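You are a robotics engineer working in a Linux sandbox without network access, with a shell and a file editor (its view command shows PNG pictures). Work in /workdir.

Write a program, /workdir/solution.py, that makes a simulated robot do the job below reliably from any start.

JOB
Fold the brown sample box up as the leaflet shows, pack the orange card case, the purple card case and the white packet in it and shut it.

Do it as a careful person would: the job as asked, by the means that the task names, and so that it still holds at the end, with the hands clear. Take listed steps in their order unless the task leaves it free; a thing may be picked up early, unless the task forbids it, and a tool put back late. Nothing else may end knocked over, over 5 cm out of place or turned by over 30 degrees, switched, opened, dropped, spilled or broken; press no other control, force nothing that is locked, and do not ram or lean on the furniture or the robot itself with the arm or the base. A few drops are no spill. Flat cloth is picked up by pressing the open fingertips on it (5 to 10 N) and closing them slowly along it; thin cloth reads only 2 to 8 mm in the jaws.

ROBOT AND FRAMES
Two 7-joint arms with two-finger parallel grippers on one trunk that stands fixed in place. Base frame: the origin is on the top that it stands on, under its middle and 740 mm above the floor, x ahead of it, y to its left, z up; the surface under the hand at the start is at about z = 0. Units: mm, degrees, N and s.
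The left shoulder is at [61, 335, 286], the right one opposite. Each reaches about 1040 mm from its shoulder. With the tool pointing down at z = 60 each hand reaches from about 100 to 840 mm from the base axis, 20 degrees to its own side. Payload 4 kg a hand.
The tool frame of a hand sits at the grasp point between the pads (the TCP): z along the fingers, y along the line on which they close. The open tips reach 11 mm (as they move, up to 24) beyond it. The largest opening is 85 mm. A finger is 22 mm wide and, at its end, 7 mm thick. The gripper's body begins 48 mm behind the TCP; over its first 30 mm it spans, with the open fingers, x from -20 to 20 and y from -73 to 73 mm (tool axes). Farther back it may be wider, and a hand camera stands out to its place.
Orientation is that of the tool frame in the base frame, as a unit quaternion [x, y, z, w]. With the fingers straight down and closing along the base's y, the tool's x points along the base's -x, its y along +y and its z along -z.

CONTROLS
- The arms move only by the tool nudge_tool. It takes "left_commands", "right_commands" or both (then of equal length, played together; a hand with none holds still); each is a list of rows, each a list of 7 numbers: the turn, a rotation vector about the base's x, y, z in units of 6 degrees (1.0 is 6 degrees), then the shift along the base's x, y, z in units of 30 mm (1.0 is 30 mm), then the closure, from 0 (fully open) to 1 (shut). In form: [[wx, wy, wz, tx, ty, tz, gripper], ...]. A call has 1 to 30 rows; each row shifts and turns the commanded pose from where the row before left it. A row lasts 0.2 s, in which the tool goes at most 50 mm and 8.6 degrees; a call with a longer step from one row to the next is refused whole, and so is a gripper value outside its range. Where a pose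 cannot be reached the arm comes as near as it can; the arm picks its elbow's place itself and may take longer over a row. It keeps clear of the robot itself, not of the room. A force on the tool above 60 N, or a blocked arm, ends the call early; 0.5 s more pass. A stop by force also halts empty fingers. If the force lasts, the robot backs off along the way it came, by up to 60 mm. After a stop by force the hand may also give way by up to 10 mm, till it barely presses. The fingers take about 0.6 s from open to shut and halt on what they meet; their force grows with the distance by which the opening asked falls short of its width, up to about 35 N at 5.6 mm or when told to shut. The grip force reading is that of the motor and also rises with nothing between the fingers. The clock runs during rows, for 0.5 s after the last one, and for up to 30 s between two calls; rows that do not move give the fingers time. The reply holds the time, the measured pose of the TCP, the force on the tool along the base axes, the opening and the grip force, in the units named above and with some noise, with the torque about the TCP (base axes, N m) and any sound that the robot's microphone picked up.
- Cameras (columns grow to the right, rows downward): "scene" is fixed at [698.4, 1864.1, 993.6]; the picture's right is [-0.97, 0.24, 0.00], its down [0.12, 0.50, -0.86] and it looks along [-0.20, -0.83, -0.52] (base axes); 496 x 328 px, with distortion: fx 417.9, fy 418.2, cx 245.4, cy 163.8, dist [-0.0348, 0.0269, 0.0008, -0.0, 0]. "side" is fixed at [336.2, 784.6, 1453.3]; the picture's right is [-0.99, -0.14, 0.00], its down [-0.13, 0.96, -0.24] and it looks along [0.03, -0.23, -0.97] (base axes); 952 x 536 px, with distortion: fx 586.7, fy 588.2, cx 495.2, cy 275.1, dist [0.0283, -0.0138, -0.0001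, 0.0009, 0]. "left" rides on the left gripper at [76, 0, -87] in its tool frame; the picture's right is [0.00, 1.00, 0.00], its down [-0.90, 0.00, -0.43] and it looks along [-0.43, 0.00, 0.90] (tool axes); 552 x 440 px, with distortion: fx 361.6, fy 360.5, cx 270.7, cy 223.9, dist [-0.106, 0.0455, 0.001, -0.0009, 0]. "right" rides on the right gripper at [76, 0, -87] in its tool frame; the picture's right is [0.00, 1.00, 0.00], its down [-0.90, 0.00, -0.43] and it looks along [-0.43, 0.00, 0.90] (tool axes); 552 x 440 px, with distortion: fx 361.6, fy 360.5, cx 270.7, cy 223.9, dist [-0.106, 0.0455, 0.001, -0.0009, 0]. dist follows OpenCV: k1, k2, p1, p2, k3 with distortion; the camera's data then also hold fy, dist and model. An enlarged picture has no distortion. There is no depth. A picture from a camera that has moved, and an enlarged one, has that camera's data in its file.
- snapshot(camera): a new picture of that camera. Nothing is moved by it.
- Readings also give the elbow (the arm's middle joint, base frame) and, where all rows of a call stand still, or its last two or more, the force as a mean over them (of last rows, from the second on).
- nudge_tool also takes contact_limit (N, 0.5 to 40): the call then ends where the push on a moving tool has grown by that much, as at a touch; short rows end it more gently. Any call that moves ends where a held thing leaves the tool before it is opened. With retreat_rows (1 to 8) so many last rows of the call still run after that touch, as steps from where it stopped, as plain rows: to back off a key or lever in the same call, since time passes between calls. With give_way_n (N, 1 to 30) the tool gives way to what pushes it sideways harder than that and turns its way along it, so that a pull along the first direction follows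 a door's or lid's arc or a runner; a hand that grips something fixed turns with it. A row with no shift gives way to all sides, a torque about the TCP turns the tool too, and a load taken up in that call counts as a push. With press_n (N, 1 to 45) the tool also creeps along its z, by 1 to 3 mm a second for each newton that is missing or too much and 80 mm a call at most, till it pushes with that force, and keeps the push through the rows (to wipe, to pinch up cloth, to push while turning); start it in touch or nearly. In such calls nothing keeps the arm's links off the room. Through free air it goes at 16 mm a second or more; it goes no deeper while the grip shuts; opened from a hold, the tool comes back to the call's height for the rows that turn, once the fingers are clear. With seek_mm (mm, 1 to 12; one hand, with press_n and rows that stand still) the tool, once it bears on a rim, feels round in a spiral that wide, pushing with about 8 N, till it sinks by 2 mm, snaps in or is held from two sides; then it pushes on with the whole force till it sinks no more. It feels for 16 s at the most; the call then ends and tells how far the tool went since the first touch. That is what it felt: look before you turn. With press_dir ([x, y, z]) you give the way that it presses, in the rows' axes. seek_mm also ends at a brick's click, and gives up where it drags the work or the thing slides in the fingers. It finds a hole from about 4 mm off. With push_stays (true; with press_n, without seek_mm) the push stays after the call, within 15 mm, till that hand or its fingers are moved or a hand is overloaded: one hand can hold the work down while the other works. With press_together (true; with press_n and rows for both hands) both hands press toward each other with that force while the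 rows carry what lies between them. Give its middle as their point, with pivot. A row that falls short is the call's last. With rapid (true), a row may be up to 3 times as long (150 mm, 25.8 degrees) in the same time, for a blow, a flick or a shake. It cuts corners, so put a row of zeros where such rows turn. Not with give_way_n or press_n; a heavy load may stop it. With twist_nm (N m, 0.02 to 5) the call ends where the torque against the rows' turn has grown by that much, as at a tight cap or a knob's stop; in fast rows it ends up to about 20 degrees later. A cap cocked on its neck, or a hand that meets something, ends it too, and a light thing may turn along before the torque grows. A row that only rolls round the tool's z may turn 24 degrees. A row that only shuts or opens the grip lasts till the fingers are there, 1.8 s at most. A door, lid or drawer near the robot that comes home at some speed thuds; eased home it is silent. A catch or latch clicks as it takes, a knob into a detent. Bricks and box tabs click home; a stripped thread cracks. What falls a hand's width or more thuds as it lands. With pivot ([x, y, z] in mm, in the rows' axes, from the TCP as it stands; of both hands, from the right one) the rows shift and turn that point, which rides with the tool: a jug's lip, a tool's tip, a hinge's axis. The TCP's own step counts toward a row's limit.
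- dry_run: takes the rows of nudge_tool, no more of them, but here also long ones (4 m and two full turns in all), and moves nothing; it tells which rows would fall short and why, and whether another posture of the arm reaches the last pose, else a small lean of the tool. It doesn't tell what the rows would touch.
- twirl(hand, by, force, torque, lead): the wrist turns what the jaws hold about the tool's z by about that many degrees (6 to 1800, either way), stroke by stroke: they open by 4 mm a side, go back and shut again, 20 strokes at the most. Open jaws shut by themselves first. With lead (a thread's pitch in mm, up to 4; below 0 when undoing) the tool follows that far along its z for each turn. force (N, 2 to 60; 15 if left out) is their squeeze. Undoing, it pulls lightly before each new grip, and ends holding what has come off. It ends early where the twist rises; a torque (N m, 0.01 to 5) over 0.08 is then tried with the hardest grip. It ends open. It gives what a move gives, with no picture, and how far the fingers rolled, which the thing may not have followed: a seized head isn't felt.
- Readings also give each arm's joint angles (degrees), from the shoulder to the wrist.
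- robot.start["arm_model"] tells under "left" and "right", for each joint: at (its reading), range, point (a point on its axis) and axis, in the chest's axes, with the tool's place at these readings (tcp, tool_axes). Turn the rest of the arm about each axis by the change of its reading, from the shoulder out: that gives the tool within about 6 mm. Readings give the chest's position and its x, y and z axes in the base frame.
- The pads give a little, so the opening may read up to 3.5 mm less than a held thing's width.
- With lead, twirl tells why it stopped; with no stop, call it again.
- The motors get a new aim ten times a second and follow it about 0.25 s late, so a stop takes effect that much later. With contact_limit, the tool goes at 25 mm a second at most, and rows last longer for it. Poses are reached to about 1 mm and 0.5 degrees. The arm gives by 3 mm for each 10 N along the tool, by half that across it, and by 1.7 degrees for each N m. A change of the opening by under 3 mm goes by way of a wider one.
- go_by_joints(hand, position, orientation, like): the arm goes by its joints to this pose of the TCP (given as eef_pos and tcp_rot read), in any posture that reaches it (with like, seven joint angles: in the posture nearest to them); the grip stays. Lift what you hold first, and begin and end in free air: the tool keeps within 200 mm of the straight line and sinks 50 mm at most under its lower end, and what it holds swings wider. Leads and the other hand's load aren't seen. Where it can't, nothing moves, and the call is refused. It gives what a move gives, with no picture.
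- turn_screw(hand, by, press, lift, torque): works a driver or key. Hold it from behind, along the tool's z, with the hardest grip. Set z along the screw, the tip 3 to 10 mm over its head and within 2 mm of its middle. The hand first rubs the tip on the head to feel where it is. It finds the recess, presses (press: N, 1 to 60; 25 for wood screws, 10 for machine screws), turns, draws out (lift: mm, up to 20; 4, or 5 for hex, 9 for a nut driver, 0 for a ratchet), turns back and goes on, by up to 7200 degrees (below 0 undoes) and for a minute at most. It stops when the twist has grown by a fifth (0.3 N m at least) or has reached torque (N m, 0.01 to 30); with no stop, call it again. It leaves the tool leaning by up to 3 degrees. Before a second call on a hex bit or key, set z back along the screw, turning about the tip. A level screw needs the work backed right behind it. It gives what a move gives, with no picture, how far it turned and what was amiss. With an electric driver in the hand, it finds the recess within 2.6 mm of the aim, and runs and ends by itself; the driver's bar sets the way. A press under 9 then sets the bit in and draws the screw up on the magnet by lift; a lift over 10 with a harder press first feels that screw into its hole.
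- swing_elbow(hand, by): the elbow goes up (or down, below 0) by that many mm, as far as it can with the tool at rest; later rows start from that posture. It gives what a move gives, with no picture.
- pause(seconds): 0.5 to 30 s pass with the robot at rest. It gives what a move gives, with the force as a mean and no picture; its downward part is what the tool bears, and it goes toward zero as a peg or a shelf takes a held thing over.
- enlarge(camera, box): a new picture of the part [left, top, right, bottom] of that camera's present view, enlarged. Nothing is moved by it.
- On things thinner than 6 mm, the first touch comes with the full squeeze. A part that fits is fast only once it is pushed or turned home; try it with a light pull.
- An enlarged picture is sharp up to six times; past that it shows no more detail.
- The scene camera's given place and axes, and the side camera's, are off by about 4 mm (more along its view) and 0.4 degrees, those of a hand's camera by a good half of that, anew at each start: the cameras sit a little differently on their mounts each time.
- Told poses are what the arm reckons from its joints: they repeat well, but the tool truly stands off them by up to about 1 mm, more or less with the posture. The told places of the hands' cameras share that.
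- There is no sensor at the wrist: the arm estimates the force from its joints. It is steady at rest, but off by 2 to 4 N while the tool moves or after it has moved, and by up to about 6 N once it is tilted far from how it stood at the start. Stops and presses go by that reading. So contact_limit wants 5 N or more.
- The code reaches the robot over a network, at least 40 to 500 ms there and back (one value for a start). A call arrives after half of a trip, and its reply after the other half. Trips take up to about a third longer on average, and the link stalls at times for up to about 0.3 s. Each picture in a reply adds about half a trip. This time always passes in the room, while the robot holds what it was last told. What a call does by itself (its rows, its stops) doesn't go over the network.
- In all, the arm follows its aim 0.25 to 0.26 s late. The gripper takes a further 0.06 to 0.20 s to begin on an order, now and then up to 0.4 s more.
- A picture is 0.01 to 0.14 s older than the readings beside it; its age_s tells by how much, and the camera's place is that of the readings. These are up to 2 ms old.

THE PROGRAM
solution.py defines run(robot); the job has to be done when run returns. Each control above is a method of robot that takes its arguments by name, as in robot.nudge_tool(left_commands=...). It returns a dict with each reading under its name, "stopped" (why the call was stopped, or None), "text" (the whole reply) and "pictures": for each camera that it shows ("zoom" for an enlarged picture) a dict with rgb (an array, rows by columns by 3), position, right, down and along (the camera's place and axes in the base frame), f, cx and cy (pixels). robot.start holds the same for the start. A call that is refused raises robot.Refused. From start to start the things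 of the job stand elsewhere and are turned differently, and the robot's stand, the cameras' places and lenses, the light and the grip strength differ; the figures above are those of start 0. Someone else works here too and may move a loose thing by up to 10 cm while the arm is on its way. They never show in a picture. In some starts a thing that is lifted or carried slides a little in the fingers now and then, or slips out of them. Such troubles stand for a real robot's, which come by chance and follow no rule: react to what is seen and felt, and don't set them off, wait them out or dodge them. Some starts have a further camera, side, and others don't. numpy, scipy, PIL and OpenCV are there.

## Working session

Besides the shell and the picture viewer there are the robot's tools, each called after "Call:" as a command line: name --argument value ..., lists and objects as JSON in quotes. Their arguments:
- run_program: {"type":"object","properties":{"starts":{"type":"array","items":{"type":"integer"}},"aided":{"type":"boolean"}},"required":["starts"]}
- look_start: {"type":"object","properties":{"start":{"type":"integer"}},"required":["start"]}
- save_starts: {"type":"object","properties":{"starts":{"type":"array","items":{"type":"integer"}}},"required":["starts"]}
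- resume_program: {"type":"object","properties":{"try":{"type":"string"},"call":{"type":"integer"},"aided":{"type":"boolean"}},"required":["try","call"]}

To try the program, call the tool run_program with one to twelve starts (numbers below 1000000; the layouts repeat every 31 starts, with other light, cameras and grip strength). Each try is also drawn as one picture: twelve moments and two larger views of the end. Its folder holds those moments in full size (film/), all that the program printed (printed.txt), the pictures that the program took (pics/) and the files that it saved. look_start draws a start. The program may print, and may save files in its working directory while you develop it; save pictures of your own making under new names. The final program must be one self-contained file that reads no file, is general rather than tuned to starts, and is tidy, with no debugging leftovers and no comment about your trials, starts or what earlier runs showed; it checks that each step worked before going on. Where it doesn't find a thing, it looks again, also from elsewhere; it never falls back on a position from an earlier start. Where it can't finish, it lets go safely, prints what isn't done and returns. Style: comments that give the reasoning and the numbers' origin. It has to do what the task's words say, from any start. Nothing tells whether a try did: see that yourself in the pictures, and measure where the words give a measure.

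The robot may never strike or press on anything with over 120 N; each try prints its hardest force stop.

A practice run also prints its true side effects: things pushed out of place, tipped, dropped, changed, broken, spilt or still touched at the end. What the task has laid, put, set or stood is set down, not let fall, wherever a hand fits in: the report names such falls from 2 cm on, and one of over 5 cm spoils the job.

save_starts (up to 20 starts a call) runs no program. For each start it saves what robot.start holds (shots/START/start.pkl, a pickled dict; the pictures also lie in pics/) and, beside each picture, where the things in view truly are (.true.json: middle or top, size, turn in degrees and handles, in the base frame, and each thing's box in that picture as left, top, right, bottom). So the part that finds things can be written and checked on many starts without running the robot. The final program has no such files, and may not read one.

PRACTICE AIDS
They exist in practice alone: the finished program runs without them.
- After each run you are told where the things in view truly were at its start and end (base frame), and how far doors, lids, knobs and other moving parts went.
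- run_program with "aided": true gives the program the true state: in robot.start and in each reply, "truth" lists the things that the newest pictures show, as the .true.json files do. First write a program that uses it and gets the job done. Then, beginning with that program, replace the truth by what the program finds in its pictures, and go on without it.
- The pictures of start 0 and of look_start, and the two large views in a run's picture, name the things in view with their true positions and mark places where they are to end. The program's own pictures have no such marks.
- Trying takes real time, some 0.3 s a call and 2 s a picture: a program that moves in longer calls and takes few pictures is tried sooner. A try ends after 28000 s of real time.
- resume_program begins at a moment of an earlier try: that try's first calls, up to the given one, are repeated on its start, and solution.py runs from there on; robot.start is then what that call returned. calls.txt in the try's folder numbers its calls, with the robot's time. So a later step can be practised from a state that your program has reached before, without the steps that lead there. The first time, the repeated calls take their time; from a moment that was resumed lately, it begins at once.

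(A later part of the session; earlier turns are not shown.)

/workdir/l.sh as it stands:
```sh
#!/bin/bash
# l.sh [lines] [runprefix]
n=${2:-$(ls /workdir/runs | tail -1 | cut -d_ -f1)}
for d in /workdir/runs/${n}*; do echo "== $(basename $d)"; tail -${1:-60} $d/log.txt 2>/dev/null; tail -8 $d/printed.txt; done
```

```bash
cd /workdir && ./l.sh 80 | cut -c1-200
```

```text
== 050_start26
[273] flap t=459 box [371.0, -74.1] y-171.0 WT=82 IW=97 BW=7 LID=5 FL=51 LS=89 LBE=79 LW=89 RS=89 RBE=82 RW=88 | l [-14.6, 131.9, 75.3] f[-1, 0, 0] | r [-0.2, 280.9, 75.1] f[1, 1, 2]
   plan 3 worker right cam 180 hold [30.0, -69.0, 50.0] roll 33 lean [-3.0, -14.0]
[277] ready t=466 box [371.0, -74.0] y-171.1 FW=89 WT=82 IW=97 BW=7 LID=5 FL=51 LS=89 LW=89 RS=89 RBE=82 RW=88 | l [30.4, -69.7, 48.6] f[2, 0, 22] | r [-0.7, 272.3, 120.8] f[0, 1, -1]
[278] 7 d[-0.1, -0.1] -0.0 BW=-0 LID=-0 FL=86 | r [-0.3, 257.2, 32.5] f[8, 8, 35]
[279] 11 aim [-0.0, 214.0, 103.0]  d[-0.1, -0.1] -0.0 BW=15 LID=14 FL=101 | r [0.3, 215.5, 102.8] f[0, 4, 2]
[280] 15 aim [0.0, 161.0, 145.8]  d[-0.1, -0.3] -0.0 BW=24 LID=32 FL=97 | r [0.0, 162.1, 145.8] f[1, 4, 4]
[281] 19 aim [-0.0, 95.8, 165.5]  d[-0.1, -0.3] -0.0 BW=27 LID=57 FL=79 | r [0.0, 95.0, 165.7] f[1, 3, 2]
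[282] 23 aim [0.0, 40.4, 153.1]  d[-0.1, -0.3] -0.0 BW=34 LID=68 FL=85 RBE=83 | r [0.2, 39.4, 153.7] f[-1, 2, 4]
[283] 27 aim [0.0, 25.5, 109.0]  d[-0.1, -0.3] -0.0 BW=10 LID=35 FL=54 LBE=80 RW=0 | r [0.3, 24.7, 108.0] f[2, 0, 1]
[284] 31 aim [-0.0, 25.4, 98.4]  d[-0.1, -0.3] -0.0 LW=0 RW=88 | r [0.5, 24.5, 97.4] f[1, 0, 1]
[286] holder off t=479 box [371.0, -73.8] y-171.0 FW=89 WT=82 IW=97 BW=10 LID=35 FL=54 LS=89 LBE=80 RS=89 RBE=83 RW=88 | l [-0.4, -101.5, 113.5] f[0, -2, 1] | r [0.7, 24.8, 97.1] f[1, 0, 2]
[287] 62 d[-0.1, -0.3] -0.0 FL=0 LW=89 | l [-0.4, -101.6, 113.2] f[0, -2, 2] | r [1.1, 12.1, 79.1] f[-1, -1, 2]
[289] touch t=483 box [371.0, -73.8] y-171.0 FW=89 WT=82 IW=97 BW=10 LID=35 LS=89 LBE=80 LW=89 RS=89 RBE=83 RW=88 | l [-0.3, -77.8, 91.5] f[1, 0, 4] | r [0.8, 11.8, 79.4] f[0, 0, 2]
[290] behind d[-0.1, -0.3] 0.0 FL=54 LS=0 | l [-0.2, -78.0, 91.6] f[1, 1, 3] | r [0.6, 93.6, 34.3] f[0, 0, 2]
[292] backed t=488 box [371.0, -73.7] y-171.1 FW=89 WT=82 IW=97 BW=10 LID=35 FL=54 LS=89 LBE=80 LW=89 RBE=83 RW=88 | l [-0.2, -78.0, 91.5] f[1, 0, 3] | r [-0.0, 77.6, 35.0] f[1, 2, 1]
[293] tuck 65 70 d[-0.1, -0.4] -0.1  | l [-0.5, -73.7, 82.5] f[0, 0, 5] | r [0.1, 77.7, 35.0] f[1, 1, 1]
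[294] tuck 66 82 d[-0.1, -0.4] -0.1  | l [-0.2, -69.0, 76.1] f[0, 0, 2] | r [0.1, 77.7, 35.0] f[1, 1, 1]
[295] tuck 67 94 d[-0.1, -0.4] -0.1  | l [-0.5, -64.5, 71.6] f[0, -1, 2] | r [0.1, 77.7, 35.0] f[1, 1, 1]
[296] tuck 68 105 d[-0.1, -0.4] -0.1  | l [-0.6, -60.2, 67.7] f[0, 0, 2] | r [0.1, 77.7, 35.0] f[1, 1, 1]
[297] tuck 71 104 d[-0.1, -0.4] -0.1  | l [-0.6, -62.1, 60.7] f[0, 0, 1] | r [0.1, 77.7, 35.0] f[2, 1, 1]
[298] tuck 74 103 d[-0.1, -0.4] -0.1  | l [-1.0, -62.9, 55.3] f[1, 0, 2] | r [0.1, 77.7, 35.0] f[1, 1, 1]
[299] tuck 77 102 d[-0.1, -0.4] -0.1  | l [-0.3, -63.2, 50.1] f[0, -1, 2] | r [0.1, 77.7, 35.0] f[1, 1, 1]
[300] tuck 79 101 d[-0.1, -0.4] -0.1  | l [-0.5, -64.0, 50.5] f[0, -2, 2] | r [0.1, 77.7, 35.0] f[1, 1, 1]
[302] released t=498 box [371.0, -73.7] y-171.1 FW=89 WT=82 IW=97 BW=10 LID=35 FL=54 LS=89 LBE=80 LW=89 RBE=83 RW=88 | l [-1.1, -78.2, 52.6] f[1, -1, 2] | r [0.1, 77.7, 35.0] f[1, 0, 1]
[303] over d[-0.1, -0.4] -0.1  | l [-0.8, -47.5, 67.5] f[0, 1, 2] | r [0.1, 77.7, 35.0] f[1, 1, 1]
[304] press d[-0.1, -0.4] -0.1  | l [-0.8, -47.5, 58.0] f[1, 0, 2] | r [0.1, 77.7, 35.0] f[1, 1, 2]
[305] press d[-0.1, -0.4] -0.1  | l [-0.4, -47.8, 47.7] f[-1, 0, 1] | r [0.1, 77.7, 35.0] f[0, 0, 2]
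[306] press d[-0.1, -0.3] -0.0 FL=0 RS=89 | l [0.7, -49.6, 43.3] f[1, 0, 1] | r [0.1, 77.7, 35.0] f[0, 1, 2]
[307] press d[-0.1, -0.4] -0.1 FL=54 RS=0 | l [-0.9, -47.4, 47.8] f[-1, 1, 2] | r [0.1, 77.7, 35.0] f[0, 1, 2]
[308] press d[-0.1, -0.4] -0.1  | l [-0.4, -47.7, 53.3] f[0, -1, 1] | r [0.1, 77.7, 35.0] f[0, 1, 1]
[309] press d[-0.1, -0.4] -0.1  | l [-0.4, -47.6, 87.7] f[1, 0, -1] | r [0.1, 77.7, 35.0] f[0, 1, 1]
[311] off t=509 box [371.0, -73.7] y-171.1 FW=89 WT=82 IW=97 BW=10 LID=35 FL=54 LS=89 LBE=80 LW=89 RBE=83 RW=88 | l [-0.3, -47.6, 87.6] f[1, 0, -1] | r [0.2, 94.1, 95.1] f[0, 1, 0]
[313] end t=530 box [371.0, -73.7] y-171.1 FW=89 WT=82 IW=97 BW=10 LID=35 FL=54 LS=89 LBE=80 LW=89 RBE=83 RW=88 | l [-0.3, -47.6, 87.7] f[1, 0, 0] | r [0.2, 94.2, 94.6] f[1, 1, 2]
```

```bash
cd /workdir; ls; ls src dev tools; wc -l src/*; cat b.sh l.sh; cat src/a_geometry.py src/b_box.py
```

```text
__pycache__
b.sh
dev
l.sh
pics
runs
shots
solution.py
src
start0
tmp
tools
dev:
cal.py
dev.py
e1.py
e10.py
e11.py
e12.py
e13.py
e14.py
e15.py
e16.py
e17.py
e18.py
e19.py
e2.py
e20.py
e21.py
e22.py
e23.py
e24.py
e25.py
e26.py
e27.py
e28.py
e29.py
e3.py
e30.py
e31.py
e32.py
e4.py
e5.py
e6.py
e7.py
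e8.py
e9.py
lib.py

src:
a_geometry.py
b_box.py
c_arm.py
d_hands.py
e_plan.py
f_strokes.py
f_tmove.py
g_work.py
h_view.py
i_room.py

tools:
cam.py
geom.py
mont.py
off.py
poses.json
sub.py
survey.py
   92 src/a_geometry.py
  126 src/b_box.py
  138 src/c_arm.py
  195 src/d_hands.py
   98 src/e_plan.py
  240 src/f_strokes.py
  128 src/f_tmove.py
  136 src/g_work.py
   73 src/h_view.py
   87 src/i_room.py
 1313 total
#!/bin/bash
# build solution.py from src/, dev/dev.py and one experiment: b.sh exp.py [runprefix call]
cd /workdir
python3 - "$@" <<'P'
import sys,glob
st=None
if len(sys.argv)>2: st=open(glob.glob(f'runs/{sys.argv[2]}*')[0]+f'/state/{sys.argv[3]}.pkl','rb').read()
src=''.join(open(f).read() for f in sorted(glob.glob('src/*.py')))
open('solution.py','w').write(f'RESUME={st!r}\n'+src+open('dev/dev.py').read()+open(sys.argv[1]).read())
P
python3 -m py_compile solution.py
#!/bin/bash
# l.sh [lines] [runprefix]
n=${2:-$(ls /workdir/runs | tail -1 | cut -d_ -f1)}
for d in /workdir/runs/${n}*; do echo "== $(basename $d)"; tail -${1:-60} $d/log.txt 2>/dev/null; tail -8 $d/printed.txt; done
import functools
import math

import cv2
import numpy as np
from scipy.spatial.transform import Rotation

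X, Y, Z = np.eye(3)
HANDS = ("left", "right")
OTHER = {"left": "right", "right": "left"}


class Trouble(Exception):
    """A step could not be done; the text says which."""


# ---------------------------------------------------------------- geometry

def unit(v):
    v = np.asarray(v, float)
    return v / np.maximum(np.linalg.norm(v, axis=-1, keepdims=True), 1e-9)


def dot(a, b):
    return np.sum(a * b, axis=-1)


def cos(degrees):
    return np.cos(np.radians(degrees))


def sin(degrees):
    return np.sin(np.radians(degrees))


def wrap(degrees):
    return (degrees + 180) % 360 - 180


def bearing(v):
    v = np.asarray(v, float)
    return np.degrees(np.arctan2(v[..., 1], v[..., 0]))


def level(degrees):
    """The level unit vector with this bearing."""
    degrees = np.asarray(degrees, float)
    return np.stack([cos(degrees), sin(degrees), np.zeros_like(degrees)], axis=-1)


def turn(vector):
    """The rotation matrix of a rotation vector in degrees."""
    return Rotation.from_rotvec(np.radians(vector)).as_matrix()


def turn_vector(matrix):
    return np.degrees(Rotation.from_matrix(matrix).as_rotvec())


def downward(camera, lean=(0.0, 0.0, 0.0)):
    """Tool axes with the fingers down, the camera on the side with that bearing and
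    the wrist leaning over by the level vector `lean` (degrees)."""
    x = level(camera)
    z = np.broadcast_to(-Z, x.shape)
    return turn(np.cross(Z, lean)) @ np.stack([x, np.cross(z, x), z], axis=-1)



def grid(xs, ys):
    """Points on the table's plane, x along the columns."""
    x, y = np.meshgrid(xs, ys)
    return np.stack([x, y, np.zeros_like(x)], axis=-1).astype(float)


def outside(points, solid):
    """How far points lie outside a convex solid, which is rows of outward normal and offset."""
    return np.max(points[..., :3] @ solid[:, :3].T - solid[:, 3], axis=-1)


class Frame:
    """The place and turn of a thing that lies level."""

    def __init__(self, x, y, yaw, z=0.0):
        self.origin = np.array([x, y, z], float)
        self.yaw = yaw
        self.axes = turn(yaw * Z)

    def point(self, local):
        return self.origin + np.asarray(local, float) @ self.axes.T

    def local(self, point):
        return (np.asarray(point, float) - self.origin) @ self.axes

# ---------------------------------------------------------------- the box

# The box's own frame: origin on the table under the middle of the floor, x along its
# width, y toward the lid. All sizes are measured on pictures of the flat blank.
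CARD = 3.0                       # thickness; the creases lie in its middle
HALF_X, HALF_Y = 121.5, 71.5     # floor, to its creases
WALL = 45.0                      # height of the walls
EAR_Y = 68.0                     # where the ears hinge on the sides
TOP, INNER = 7.0, 42.0           # wall top and inner wall, without the tabs
LID_X, LID = 117.0, 133.0        # half width and depth of the lid
FLAP = 37.0                      # lid flap and lid wings
FRONT_CREASE = -HALF_Y - WALL
LID_CREASE = HALF_Y + WALL
FLAP_CREASE = LID_CREASE + LID
SIDES = {"left": -1, "right": 1}
SLOTS = [[(s * 49, -66.8), (s * 85.6, -66.8), (s * 85.6, -62.3), (s * 49, -62.3)] for s in (-1, 1)]


def both_halves(half):
    return half + [(-x, y) for x, y in reversed(half)]


def make_panels():
    """name: (panel it hangs on, point of the crease, direction away from the crease, outline)"""
    panels = {
        "floor": (None, (0, HALF_Y), -Y, both_halves([(122.5, -71.5), (122.5, 71.5)])),
        "front wall": ("floor", (0, -HALF_Y), -Y, both_halves([(122.5, -71.5), (122.5, -117)])),
        "wall top": ("front wall", (0, FRONT_CREASE), -Y, both_halves([(118.7, -116.5), (118.3, -123.5)])),
        "inner wall": ("wall top", (0, FRONT_CREASE - TOP), -Y, both_halves(
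            [(118.3, -123.5), (116, -166), (84.6, -166), (82.7, -169), (52, -169), (49.6, -166)])),
        "back wall": ("floor", (0, HALF_Y), Y, both_halves([(122, 71.5), (122, 117.5)])),
        "lid": ("back wall", (0, LID_CREASE), Y, both_halves([(117.6, 116.5), (117.6, 250.5)])),
        "lid flap": ("lid", (0, FLAP_CREASE), Y, both_halves([(112, 249.5), (100.5, 286.7)])),
    }
    for side, s in SIDES.items():
        def mirrored(outline):
            return [(s * x, y) for x, y in outline]
        panels[side + " side"] = ("floor", (s * HALF_X, 0), s * X, mirrored(
            [(121.5, -68.8), (166.5, -68.8), (166.5, 68.8), (121.5, 68.8)]))
        panels[side + " front ear"] = (side + " side", (0, -EAR_Y), -Y, mirrored(
            [(124.8, -68), (164.7, -68), (164.7, -107), (155, -126.3), (124.8, -126.3)]))
        panels[side + " back ear"] = (side + " side", (0, EAR_Y), Y, mirrored(
            [(124.8, 68), (164.7, 68), (164.7, 101.2), (154.8, 121), (124.8, 121)]))
        panels[side + " lid wing"] = ("lid", (s * LID_X, 0), s * X, mirrored(
            [(117, 123.6), (124.8, 125.1), (132.1, 130), (139.7, 138.4), (147.1, 150.3),
             (154.2, 164.3), (154.2, 229), (117, 243.5)]))
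    return panels


PANELS = make_panels()


class Box(Frame):
    """Where the box lies and how far each crease is folded (degrees from flat)."""

    def __init__(self, x, y, yaw, folds=None):
        super().__init__(x, y, yaw)
        self.folds = {**dict.fromkeys(PANELS, 0.0), **(folds or {})}

    def at(self, x, y, yaw):
        return Box(x, y, yaw, self.folds)

    def folded(self, folds):
        return Box(*self.origin[:2], self.yaw, {**self.folds, **folds})

    def lid_down(self):
        """The box with its lid pinned to the table: the back wall's crease then tips the tray up."""
        bend = self.folds["back wall"] + self.folds["lid"]
        return self.folded({"floor": bend, "back wall": bend, "lid": 0.0})

    def placing(self, name):
        """Rotation and shift that take a panel from the flat blank to its place."""
        parent, crease, away, _ = PANELS[name]
        axes, origin = self.placing(parent) if parent else (self.axes, self.origin)
        fold = turn(self.folds[name] * np.cross(away, Z))
        hinge = np.array([*crease, CARD / 2])
        return axes @ fold, origin + axes @ (hinge - fold @ hinge)

    def on_panel(self, name, flat, depth=CARD / 2):
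        """Where points of the flat blank now are; depth 0 is the box's outer face."""
        axes, origin = self.placing(name)
        flat = np.asarray(flat, float)
        return origin + np.concatenate([flat, np.full((*flat.shape[:-1], 1), depth)], axis=-1) @ axes.T

    def outline(self, name, depth=CARD / 2):
        return self.on_panel(name, PANELS[name][3], depth)

    def cloud(self):
        """Points all over the card, to keep the hands off it."""
        return self.point(folded_points(tuple(self.folds.items())))


@functools.lru_cache(maxsize=500)
def folded_points(folds):
    box = Box(0, 0, 0, dict(folds))
    return np.vstack([box.on_panel(name, cover(panel[3])) for name, panel in PANELS.items()])


def cover(outline, spacing=24.0):
    """Points on the rim and the face of an outline, at most `spacing` apart."""
    corners = np.array(outline, float)
    rim = [a + (b - a) * t for a, b in zip(corners, np.roll(corners, -1, axis=0))
           for t in np.linspace(0, 1, math.ceil(np.linalg.norm(b - a) / spacing), endpoint=False)]
    low, high = corners.min(0), corners.max(0)
    xs, ys = (np.linspace(a, b, math.ceil((b - a) / spacing) + 1)[1:-1] for a, b in zip(low, high))
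    face = [(x, y) for x in xs for y in ys if cv2.pointPolygonTest(corners.astype(np.float32), (x, y), False) > 0]
    return np.array(rim + face)


# Width, length and height of what is packed.
SIZES = {"orange card case": (59, 99, 18), "purple card case": (59, 99, 18), "white packet": (44, 66, 20)}


class Item(Frame):
    """A thing to pack: origin under its middle, x along its width."""

    def __init__(self, name, x, y, yaw, z=0.0):
        super().__init__(x, y, yaw, z)
        self.name, self.size = name, np.array(SIZES[name], float)

    def balls(self):
        half = (self.size - self.size[2]) / 2
        spots = grid(np.linspace(-half[0], half[0], 3), np.linspace(-half[1], half[1], 5)).reshape(-1, 3)
        return as_balls(self.point(spots + self.size[2] / 2 * Z), 0.7 * self.size[2])
```

```bash
cd /workdir; cat src/c_arm.py src/d_hands.py
```

```text
# ---------------------------------------------------------------- the arms and the room

# Link lengths and joint ranges follow robot.start["arm_model"].
SHOULDER = {"left": np.array([60.0, 330.0, 286.0]), "right": np.array([60.0, -330.0, 286.0])}
UPPER_ARM, FOREARM, WRIST = 420.8, 314.4, 309.5
FOLDED_REACH = 243.0             # shoulder to wrist with the elbow at its 145 degree limit
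# N mm per radian, and mm per N for the tool itself: fitted to presses on the table in many postures.
JOINT_STIFFNESS = np.array([890e3] * 4 + [516e3] * 3)
GIVE_ALONG, GIVE_ACROSS = 0.28, 0.08
FULL_GAP = 85.0
TIP_X, TIP_Y = 11.0, 6.3         # half size of the two shut fingertips; one finger is TIP_Y thick

# The hand and the mast as balls (x, y, z, radius), fitted to their pictures.
HAND_BALLS = np.array([
    (0, 0, -85, 42), (0, 0, -130, 44), (0, 42, -65, 24), (0, -42, -65, 24),
    (80, 0, -98, 28), (-50, 0, -115, 18), (50, 0, -168, 36),
    (0, 0, -175, 44), (0, 0, -220, 46), (0, 0, -265, 48), (0, 0, -WRIST, 54)], float)
MAST_BALLS = np.array([(0, 0, 30, 45), (35, 0, 75, 32), (-70, 0, 65, 36)]
                      + [(10 - 0.25 * z, 0, z, 26) for z in range(100, 1000, 45)], float)
FEET = [(60, 330, 50), (60, -330, 50), (15, 0, 55), (-60, 0, 45)]      # of the arms and the mast
FINGER_BALLS = 4                 # the first balls of an arm are its fingers
ELBOW_BALL = FINGER_BALLS + len(HAND_BALLS) + 4


def tip_reach(gap):
    """How far the fingertips stand beyond the TCP: they swing on 57.5 mm links."""
    return math.sqrt(57.5 ** 2 - (gap / 2 - 5.7) ** 2) - 33.8


def tip_extent(axes, direction):
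    """How far the shut fingertips' rim stands out from the tool's axis in a direction."""
    return TIP_X * np.abs(direction @ axes[:, 0]) + TIP_Y * np.abs(direction @ axes[:, 1])


def arm_shape(hand, tcp, axes, gap=0.0, elbow=None):
    """For tool poses (n of them): the arm as balls, and the slack to its joint limits in mm.
    The elbow is taken at its highest place unless it is given."""
    tcp, axes = np.reshape(tcp, (-1, 3)), np.reshape(axes, (-1, 3, 3))
    shoulder, along = SHOULDER[hand], axes[:, :, 2]
    wrist = tcp - WRIST * along
    reach = np.linalg.norm(wrist - shoulder, axis=1)
    if elbow is None:
        out = unit(wrist - shoulder)
        ahead = np.clip((UPPER_ARM ** 2 - FOREARM ** 2 + reach ** 2) / (2 * reach), -UPPER_ARM, UPPER_ARM)
        elbow = (shoulder + ahead[:, None] * out
                 + np.sqrt(UPPER_ARM ** 2 - ahead ** 2)[:, None] * unit(Z - out * out[:, 2:]))
    forearm = unit(wrist - elbow)
    bend = np.degrees(np.arccos(np.clip(dot(forearm, along), -1, 1)))
    roll = np.degrees(np.arctan2(dot(forearm, axes[:, :, 1]), dot(forearm, axes[:, :, 0])))
    # The wrist bends by 117 degrees at most. The elbow is thrown aside when the wrist is nearly
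    # straight or right over the shoulder, and from about 150 degrees of roll on.
    slack = np.min([UPPER_ARM + FOREARM - reach, reach - FOLDED_REACH, np.linalg.norm((wrist - shoulder)[:, :2], axis=1) - 130,
                    4 * (117 - bend), 4 * (bend - 22), 2 * (150 - np.abs(roll))], axis=0)

    reach_of_tip = tip_reach(gap)
    fingers = [(0, s * y, z, r) for s in (-1, 1)
               for y, z, r in ((gap / 2, reach_of_tip - 14, 11), (gap * 0.37 + 20, reach_of_tip - 52, 18))]
    local = np.vstack([fingers, HAND_BALLS])
    links = [wrist + (elbow - wrist) * t for t in (0.2, 0.4, 0.6, 0.8)]
    links += [elbow + (shoulder - elbow) * t + 0 * wrist for t in (0, 0.17, 0.34, 0.5, 0.67, 0.84, 1)]
    links += [shoulder * (1, 1, t) + 0 * wrist for t in (0.7, 0.42, 0.14)]
    centres = np.concatenate([tcp[:, None] + local[:, :3] @ axes.transpose(0, 2, 1), np.stack(links, axis=1)], axis=1)
    radii = np.concatenate([local[:, 3], [46] * 4, [58] + [52] * 6, [50] * 3])
    return np.concatenate([centres, np.broadcast_to(radii[:, None], (len(tcp), len(radii), 1))], axis=2), slack


class Chain:
    """An arm's joints. The robot takes the least joint motion for each row, so that the elbow
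    drifts from its highest place; this rehearses where it goes."""

    def __init__(self, model, chest):
        self.points, self.axes = np.array(model["point"]) + chest, unit(model["axis"])
        self.readings, self.tcp = np.array(model["at"]), np.array(model["tcp"]) + chest

    def place(self, angles):
        """The joints' points and axes, the TCP and the tool's turn from the model's posture."""
        rotation, shift, points, axes = np.eye(3), np.zeros(3), [], []
        for point, axis, joint in zip(self.points, self.axes, turn(self.axes * (angles - self.readings)[:, None])):
            points.append(rotation @ point + shift)
            axes.append(rotation @ axis)
            rotation, shift = rotation @ joint, shift + rotation @ (point - joint @ point)
        return np.array(points), np.array(axes), rotation @ self.tcp + shift, rotation

    def rehearse(self, angles, poses):
        """The joints' points and axes at each pose; the arm has the first pose at these angles."""
        angles = np.array(angles, float)
        _, _, first_tcp, first_turn = self.place(angles)
        postures = []
        for pose in poses:
            for _ in range(2):
                points, axes, tcp, rotation = self.place(angles)
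                error = np.concatenate([(first_tcp + pose.tcp - poses[0].tcp - tcp) / 1000, np.radians(
                    turn_vector(pose.axes @ poses[0].axes.T @ first_turn @ rotation.T))])
                jacobian = np.vstack([np.cross(axes, tcp - points).T / 1000, axes.T])
                angles = angles + np.degrees(jacobian.T @ np.linalg.solve(jacobian @ jacobian.T + 1e-4 * np.eye(6), error))
            postures.append((points, axes))
        return postures


def yielding(posture, pose):
    """How far beyond a contact the tool has to be sent to give it the pose's push."""
    levers = np.cross(posture[1], pose.tip - posture[0])
    along = pose.axes[:, 2]
    return (levers @ pose.push / JOINT_STIFFNESS) @ levers + GIVE_ACROSS * pose.push + (GIVE_ALONG - GIVE_ACROSS) * along * (along @ pose.push)


def gaps(balls, others):
    """For each of n sets of balls, the least gap to one set of other balls."""
    a, b = balls.astype(np.float32), others.reshape(-1, 4).astype(np.float32)
    square = dot(a[..., :3], a[..., :3])[..., None] + dot(b[:, :3], b[:, :3]) - 2 * a[..., :3] @ b[:, :3].T
    return (np.min(np.sqrt(np.maximum(square, 0)) - b[:, 3], axis=-1) - a[..., 3]).min(axis=-1)


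def as_balls(points, radius=0.0):
    return np.column_stack([points, np.full(len(points), radius)])


class Room:
    """The table's outline, and the convex solids that must not be touched."""

    def __init__(self, table=None, solids=()):
        self.table = table
        self.solids = list(solids)

    def gaps(self, balls):
        """For each of n arms, the least gap of its moving part to the room and the mast."""
        moving = balls[:, :-4]
        least = np.minimum(gaps(moving, MAST_BALLS), np.min(moving[:, FINGER_BALLS:, 2] - moving[:, FINGER_BALLS:, 3], axis=1) + 20)
        for solid in self.solids:
            least = np.minimum(least, np.min(outside(moving, solid) - moving[..., 3], axis=1))
        return least

    def floor_gaps(self, points):
        """How far points on the table are from what stands on it."""
        feet = [np.linalg.norm(points[..., :2] - foot[:2], axis=-1) - foot[2] for foot in FEET]
        return np.min(feet + [outside(points[..., :3] * (1, 1, 0), solid) for solid in self.solids], axis=0)


# ---------------------------------------------------------------- moving the hands

LEAST_APART = 0.0                # between the two arms' balls, which are a little oversize
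NO_PUSH = np.zeros(3)


class Pose:
    """A place of the TCP, the tool's axes, the opening of the jaws and the force that the tips exert."""

    push = NO_PUSH

    def __init__(self, tcp, axes, gap=0.0, push=NO_PUSH):
        self.tcp, self.axes, self.gap, self.push = np.array(tcp, float), np.array(axes, float), float(gap), np.array(push, float)

    @classmethod
    def of_tip(cls, tip, axes, gap=0.0, push=NO_PUSH):
        return cls(tip - tip_reach(gap) * axes[:, 2], axes, gap, push)

    @property
    def tip(self):
        return self.tcp + tip_reach(self.gap) * self.axes[:, 2]

    def shifted(self, shift):
        return Pose(self.tcp + shift, self.axes, self.gap)

    def lifted_to(self, height):
        return self.shifted(max(0.0, height - self.tip[2]) * Z)

    def opened(self, gap):
        return Pose(self.tcp, self.axes, gap)

    def pushing(self, push):
        return Pose(self.tcp, self.axes, self.gap, push)

    def placed(self, box):
        """This pose of the box's frame in the base frame."""
        return Pose(box.point(self.tcp), box.axes @ self.axes, self.gap, box.axes @ self.push)


def between(a, b, step=45.0, turning=8.0):
    """Poses that lead straight from a to b (b included), one for each row of 0.2 s."""
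    spin = turn_vector(b.axes @ a.axes.T)
    length = np.linalg.norm(b.tcp - a.tcp) + 0.6 * np.linalg.norm(b.push - a.push)      # an arm gives by about 0.6 mm per N
    count = max(1, math.ceil(max(length / step, np.linalg.norm(spin) / turning) - 1e-6))
    return [Pose(a.tcp + (b.tcp - a.tcp) * t, turn(spin * t) @ a.axes, a.gap + (b.gap - a.gap) * t, a.push + (b.push - a.push) * t)
            for t in np.arange(1, count + 1) / count]


def shape_of(hand, poses, elbows=None):
    return arm_shape(hand, [p.tcp for p in poses], [p.axes for p in poses], max(p.gap for p in poses), elbows)


def to_polar(hand, pose):
    """Distance and bearing from the shoulder, height, camera's side and lean. Straight lines
    in these terms go round the arm's base and never roll the wrist through its limit."""
    up = -pose.axes[:, 2]
    lean = unit(up * (1, 1, 0)) * np.degrees(np.arccos(min(1.0, up[2])))
    out = pose.tcp - SHOULDER[hand]
    camera = bearing((turn(np.cross(lean, Z)) @ pose.axes)[:, 0])
    return np.array([math.hypot(*out[:2]), bearing(out), pose.tcp[2], wrap(camera - bearing(out)), *lean[:2]])


def from_polar(hand, polar):
    polar = np.atleast_2d(polar)
    tcp = SHOULDER[hand] * (1, 1, 0) + polar[:, :1] * level(polar[:, 1]) + polar[:, 2:3] * Z
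    return tcp, downward(polar[:, 1] + polar[:, 3], np.column_stack([polar[:, 4:], np.zeros(len(polar))]))


def polar_rows(a, b):
    """How many rows a straight line in polar terms takes."""
    d = b - a
    shift = math.hypot(d[0], math.radians(d[1]) * max(a[0], b[0]), d[2])
    return max(shift / 44, math.hypot(d[1] + d[3], d[4], d[5]) / 8.0, 1e-3)


class Hands:
    """Sends rows to the robot and keeps track of the commanded poses."""

    def __init__(self, robot):
        self.robot = robot
        self.reply = robot.start
        self.aim = {hand: self.measured(hand) for hand in HANDS}
        self.lead = dict.fromkeys(HANDS, NO_PUSH)       # how far beyond its aim a pushing hand is sent
        self.chains = {hand: Chain(robot.start["arm_model"][hand], np.array(robot.start["chest position"])) for hand in HANDS}

    def measured(self, hand):
        return Pose(self.reply[hand + "_eef_pos"], Rotation.from_quat(self.reply[hand + "_tcp_rot"]).as_matrix(),
                    np.clip(self.reply[hand + "_finger_gap"], 0, FULL_GAP))

    def force(self, hand):
        return np.array(self.reply[hand + "_wrist_force"], float)

    def shape(self, hand):
        """The arm's balls as it stands."""
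        pose = self.measured(hand)
        return arm_shape(hand, pose.tcp, pose.axes, pose.gap, np.array(self.reply[hand + "_elbow"], float))[0][0]

    def call(self, name, **arguments):
        reply = getattr(self.robot, name)(**arguments)
        if "left_eef_pos" in reply:
            self.reply = reply
        return reply

    def follow(self, hand, poses, **options):
        """Goes through the poses, a row for each, more where they lie far apart.
        Returns None, or the reason why the hand stopped or fell short."""
        leads = [NO_PUSH] * len(poses)
        if any(pose.push.any() for pose in poses):
            postures = self.chains[hand].rehearse(self.reply[hand + "_joint angles"], [self.aim[hand], *poses])[1:]
            leads = list(map(yielding, postures, poses))
        path = [self.aim[hand].shifted(self.lead[hand])]
        for pose, lead in zip(poses, leads):
            path += between(path[-1], pose.shifted(lead), 49.0, 8.5)
        for first in range(0, len(path) - 1, 30):
            part = path[first:first + 31]
            rows = [[*map(float, turn_vector(b.axes @ a.axes.T) / 6), *map(float, (b.tcp - a.tcp) / 30),
                     float(np.clip(1 - b.gap / FULL_GAP, 0, 1))] for a, b in zip(part, part[1:])]
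            reply = self.call("nudge_tool", **{hand + "_commands": rows}, **options)
            if reply["stopped"] or "out of reach" in reply["text"]:
                # The robot then takes the measured pose as the commanded one.
                self.aim[hand], self.lead[hand] = self.measured(hand).opened(part[-1].gap), NO_PUSH
                return reply["stopped"] or "out of reach"
        if poses:
            self.aim[hand], self.lead[hand] = poses[-1], leads[-1]
        return None

    def go(self, hand, pose, step=45.0, **options):
        return self.follow(hand, between(self.aim[hand], pose, step), **options)

    def traverse(self, hand, poses, room):
        """Follows a route through free air. Routes are planned with the elbow at its highest, so it
        is swung back up wherever it would drift far, or toward the room or the other arm."""
        other, swung = self.shape(OTHER[hand]), False
        while poses:
            postures = self.chains[hand].rehearse(self.reply[hand + "_joint angles"], [self.aim[hand], *poses])[1:]
            elbows = np.array([points[3] for points, _ in postures])
            planned, _ = shape_of(hand, poses)
            real, _ = shape_of(hand, poses, elbows)
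            drift = np.linalg.norm(elbows - planned[:, ELBOW_BALL, :3], axis=1)
            free = [np.minimum(room.gaps(balls), gaps(balls[:, :-4], other)) for balls in (real, planned)]
            risky = np.flatnonzero((drift > 150) | (free[0] < np.minimum(free[1] - 8, 25)))
            count = max(int(swung), risky[0] - 1) if len(risky) else len(poses)
            part, poses = poses[:count], poses[count:]
            stop = self.follow(hand, part + part[-1:])
            if stop:
                return stop
            if poses or drift[-1] > 45:
                self.call("swing_elbow", hand=hand, by=250)
                swung = True
            # At rest in free air the reading is the truth; later rows are steps from it.
            self.aim[hand] = self.measured(hand).opened(self.aim[hand].gap)
        return None

    def route(self, hand, goal, room, cloud, then=(), other=None, load=None):
        """Poses that lead to the goal clear of the room, of the other arm and of the balls in
        `cloud`, or None. The other arm must also be clear of the poses that follow `then`.
        `load` are the balls of a held thing in the tool's frame.
        Tried are the direct way, ways over the top, and random detours."""
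        other = self.shape(OTHER[hand]) if other is None else other
        if gaps(shape_of(hand, [goal, *then])[0][:, :-4], other).min() < LEAST_APART:
            return None
        start = self.aim[hand]
        gap = max(start.gap, goal.gap)
        a, b = to_polar(hand, start), to_polar(hand, goal)

        def freedom(polar):
            tcp, axes = from_polar(hand, polar)
            balls, slack = arm_shape(hand, tcp, axes, gap)
            if load is not None:
                held = np.concatenate([tcp[:, None] + load[:, :3] @ axes.transpose(0, 2, 1), np.tile(load[:, 3:], (len(tcp), 1, 1))], axis=2)
                slack = np.min([slack, gaps(held, cloud), room.floor_gaps(held).min(axis=1) + np.maximum(tcp[:, 2] - 300, 0) - 20], axis=0)
            return np.min([slack + 10, room.gaps(balls), gaps(balls[:, :-4], other),
                           gaps(balls[:, :FINGER_BALLS + 7], cloud)], axis=0)

        def raised(polar, height):
            return np.array([*polar[:2], max(polar[2], height), *polar[3:]])

        ways = [[a, b]] + [[a, raised(a, height), raised(b, height), b] for height in (60, 95, 130, 190, 260, 340, 420)]
        chance = np.random.default_rng(0)
        for _ in range(250):
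            height = chance.uniform(110, 450)
            via = raised(a + (b - a) * chance.uniform(-0.1, 1.1, 6), height) + chance.normal(0, (90, 10, 0, 25, 5, 5))
            ways.append([a, raised(a, height * chance.uniform(0.3, 1)), via, raised(b, height * chance.uniform(0.3, 1)), b])
        # A hand that stands close to something must be able to leave, and to arrive.
        leaving, arriving = np.minimum(freedom([a, b]) - 3, 15.0)
        for way in sorted(ways, key=lambda way: sum(map(polar_rows, way, way[1:]))):
            polar = np.vstack([np.linspace(p, q, math.ceil(polar_rows(p, q)) + 1)[1:]
                               for p, q in zip(way, way[1:]) if np.any(p != q)] or [b])
            rows = np.arange(len(polar))
            needed = np.minimum(15.0, np.minimum(leaving + 2 * rows, arriving + 2 * rows[::-1]))
            if np.all(freedom(polar) >= needed):
                return [Pose(tcp, axes, goal.gap) for tcp, axes in zip(*from_polar(hand, polar))]
        return None
```

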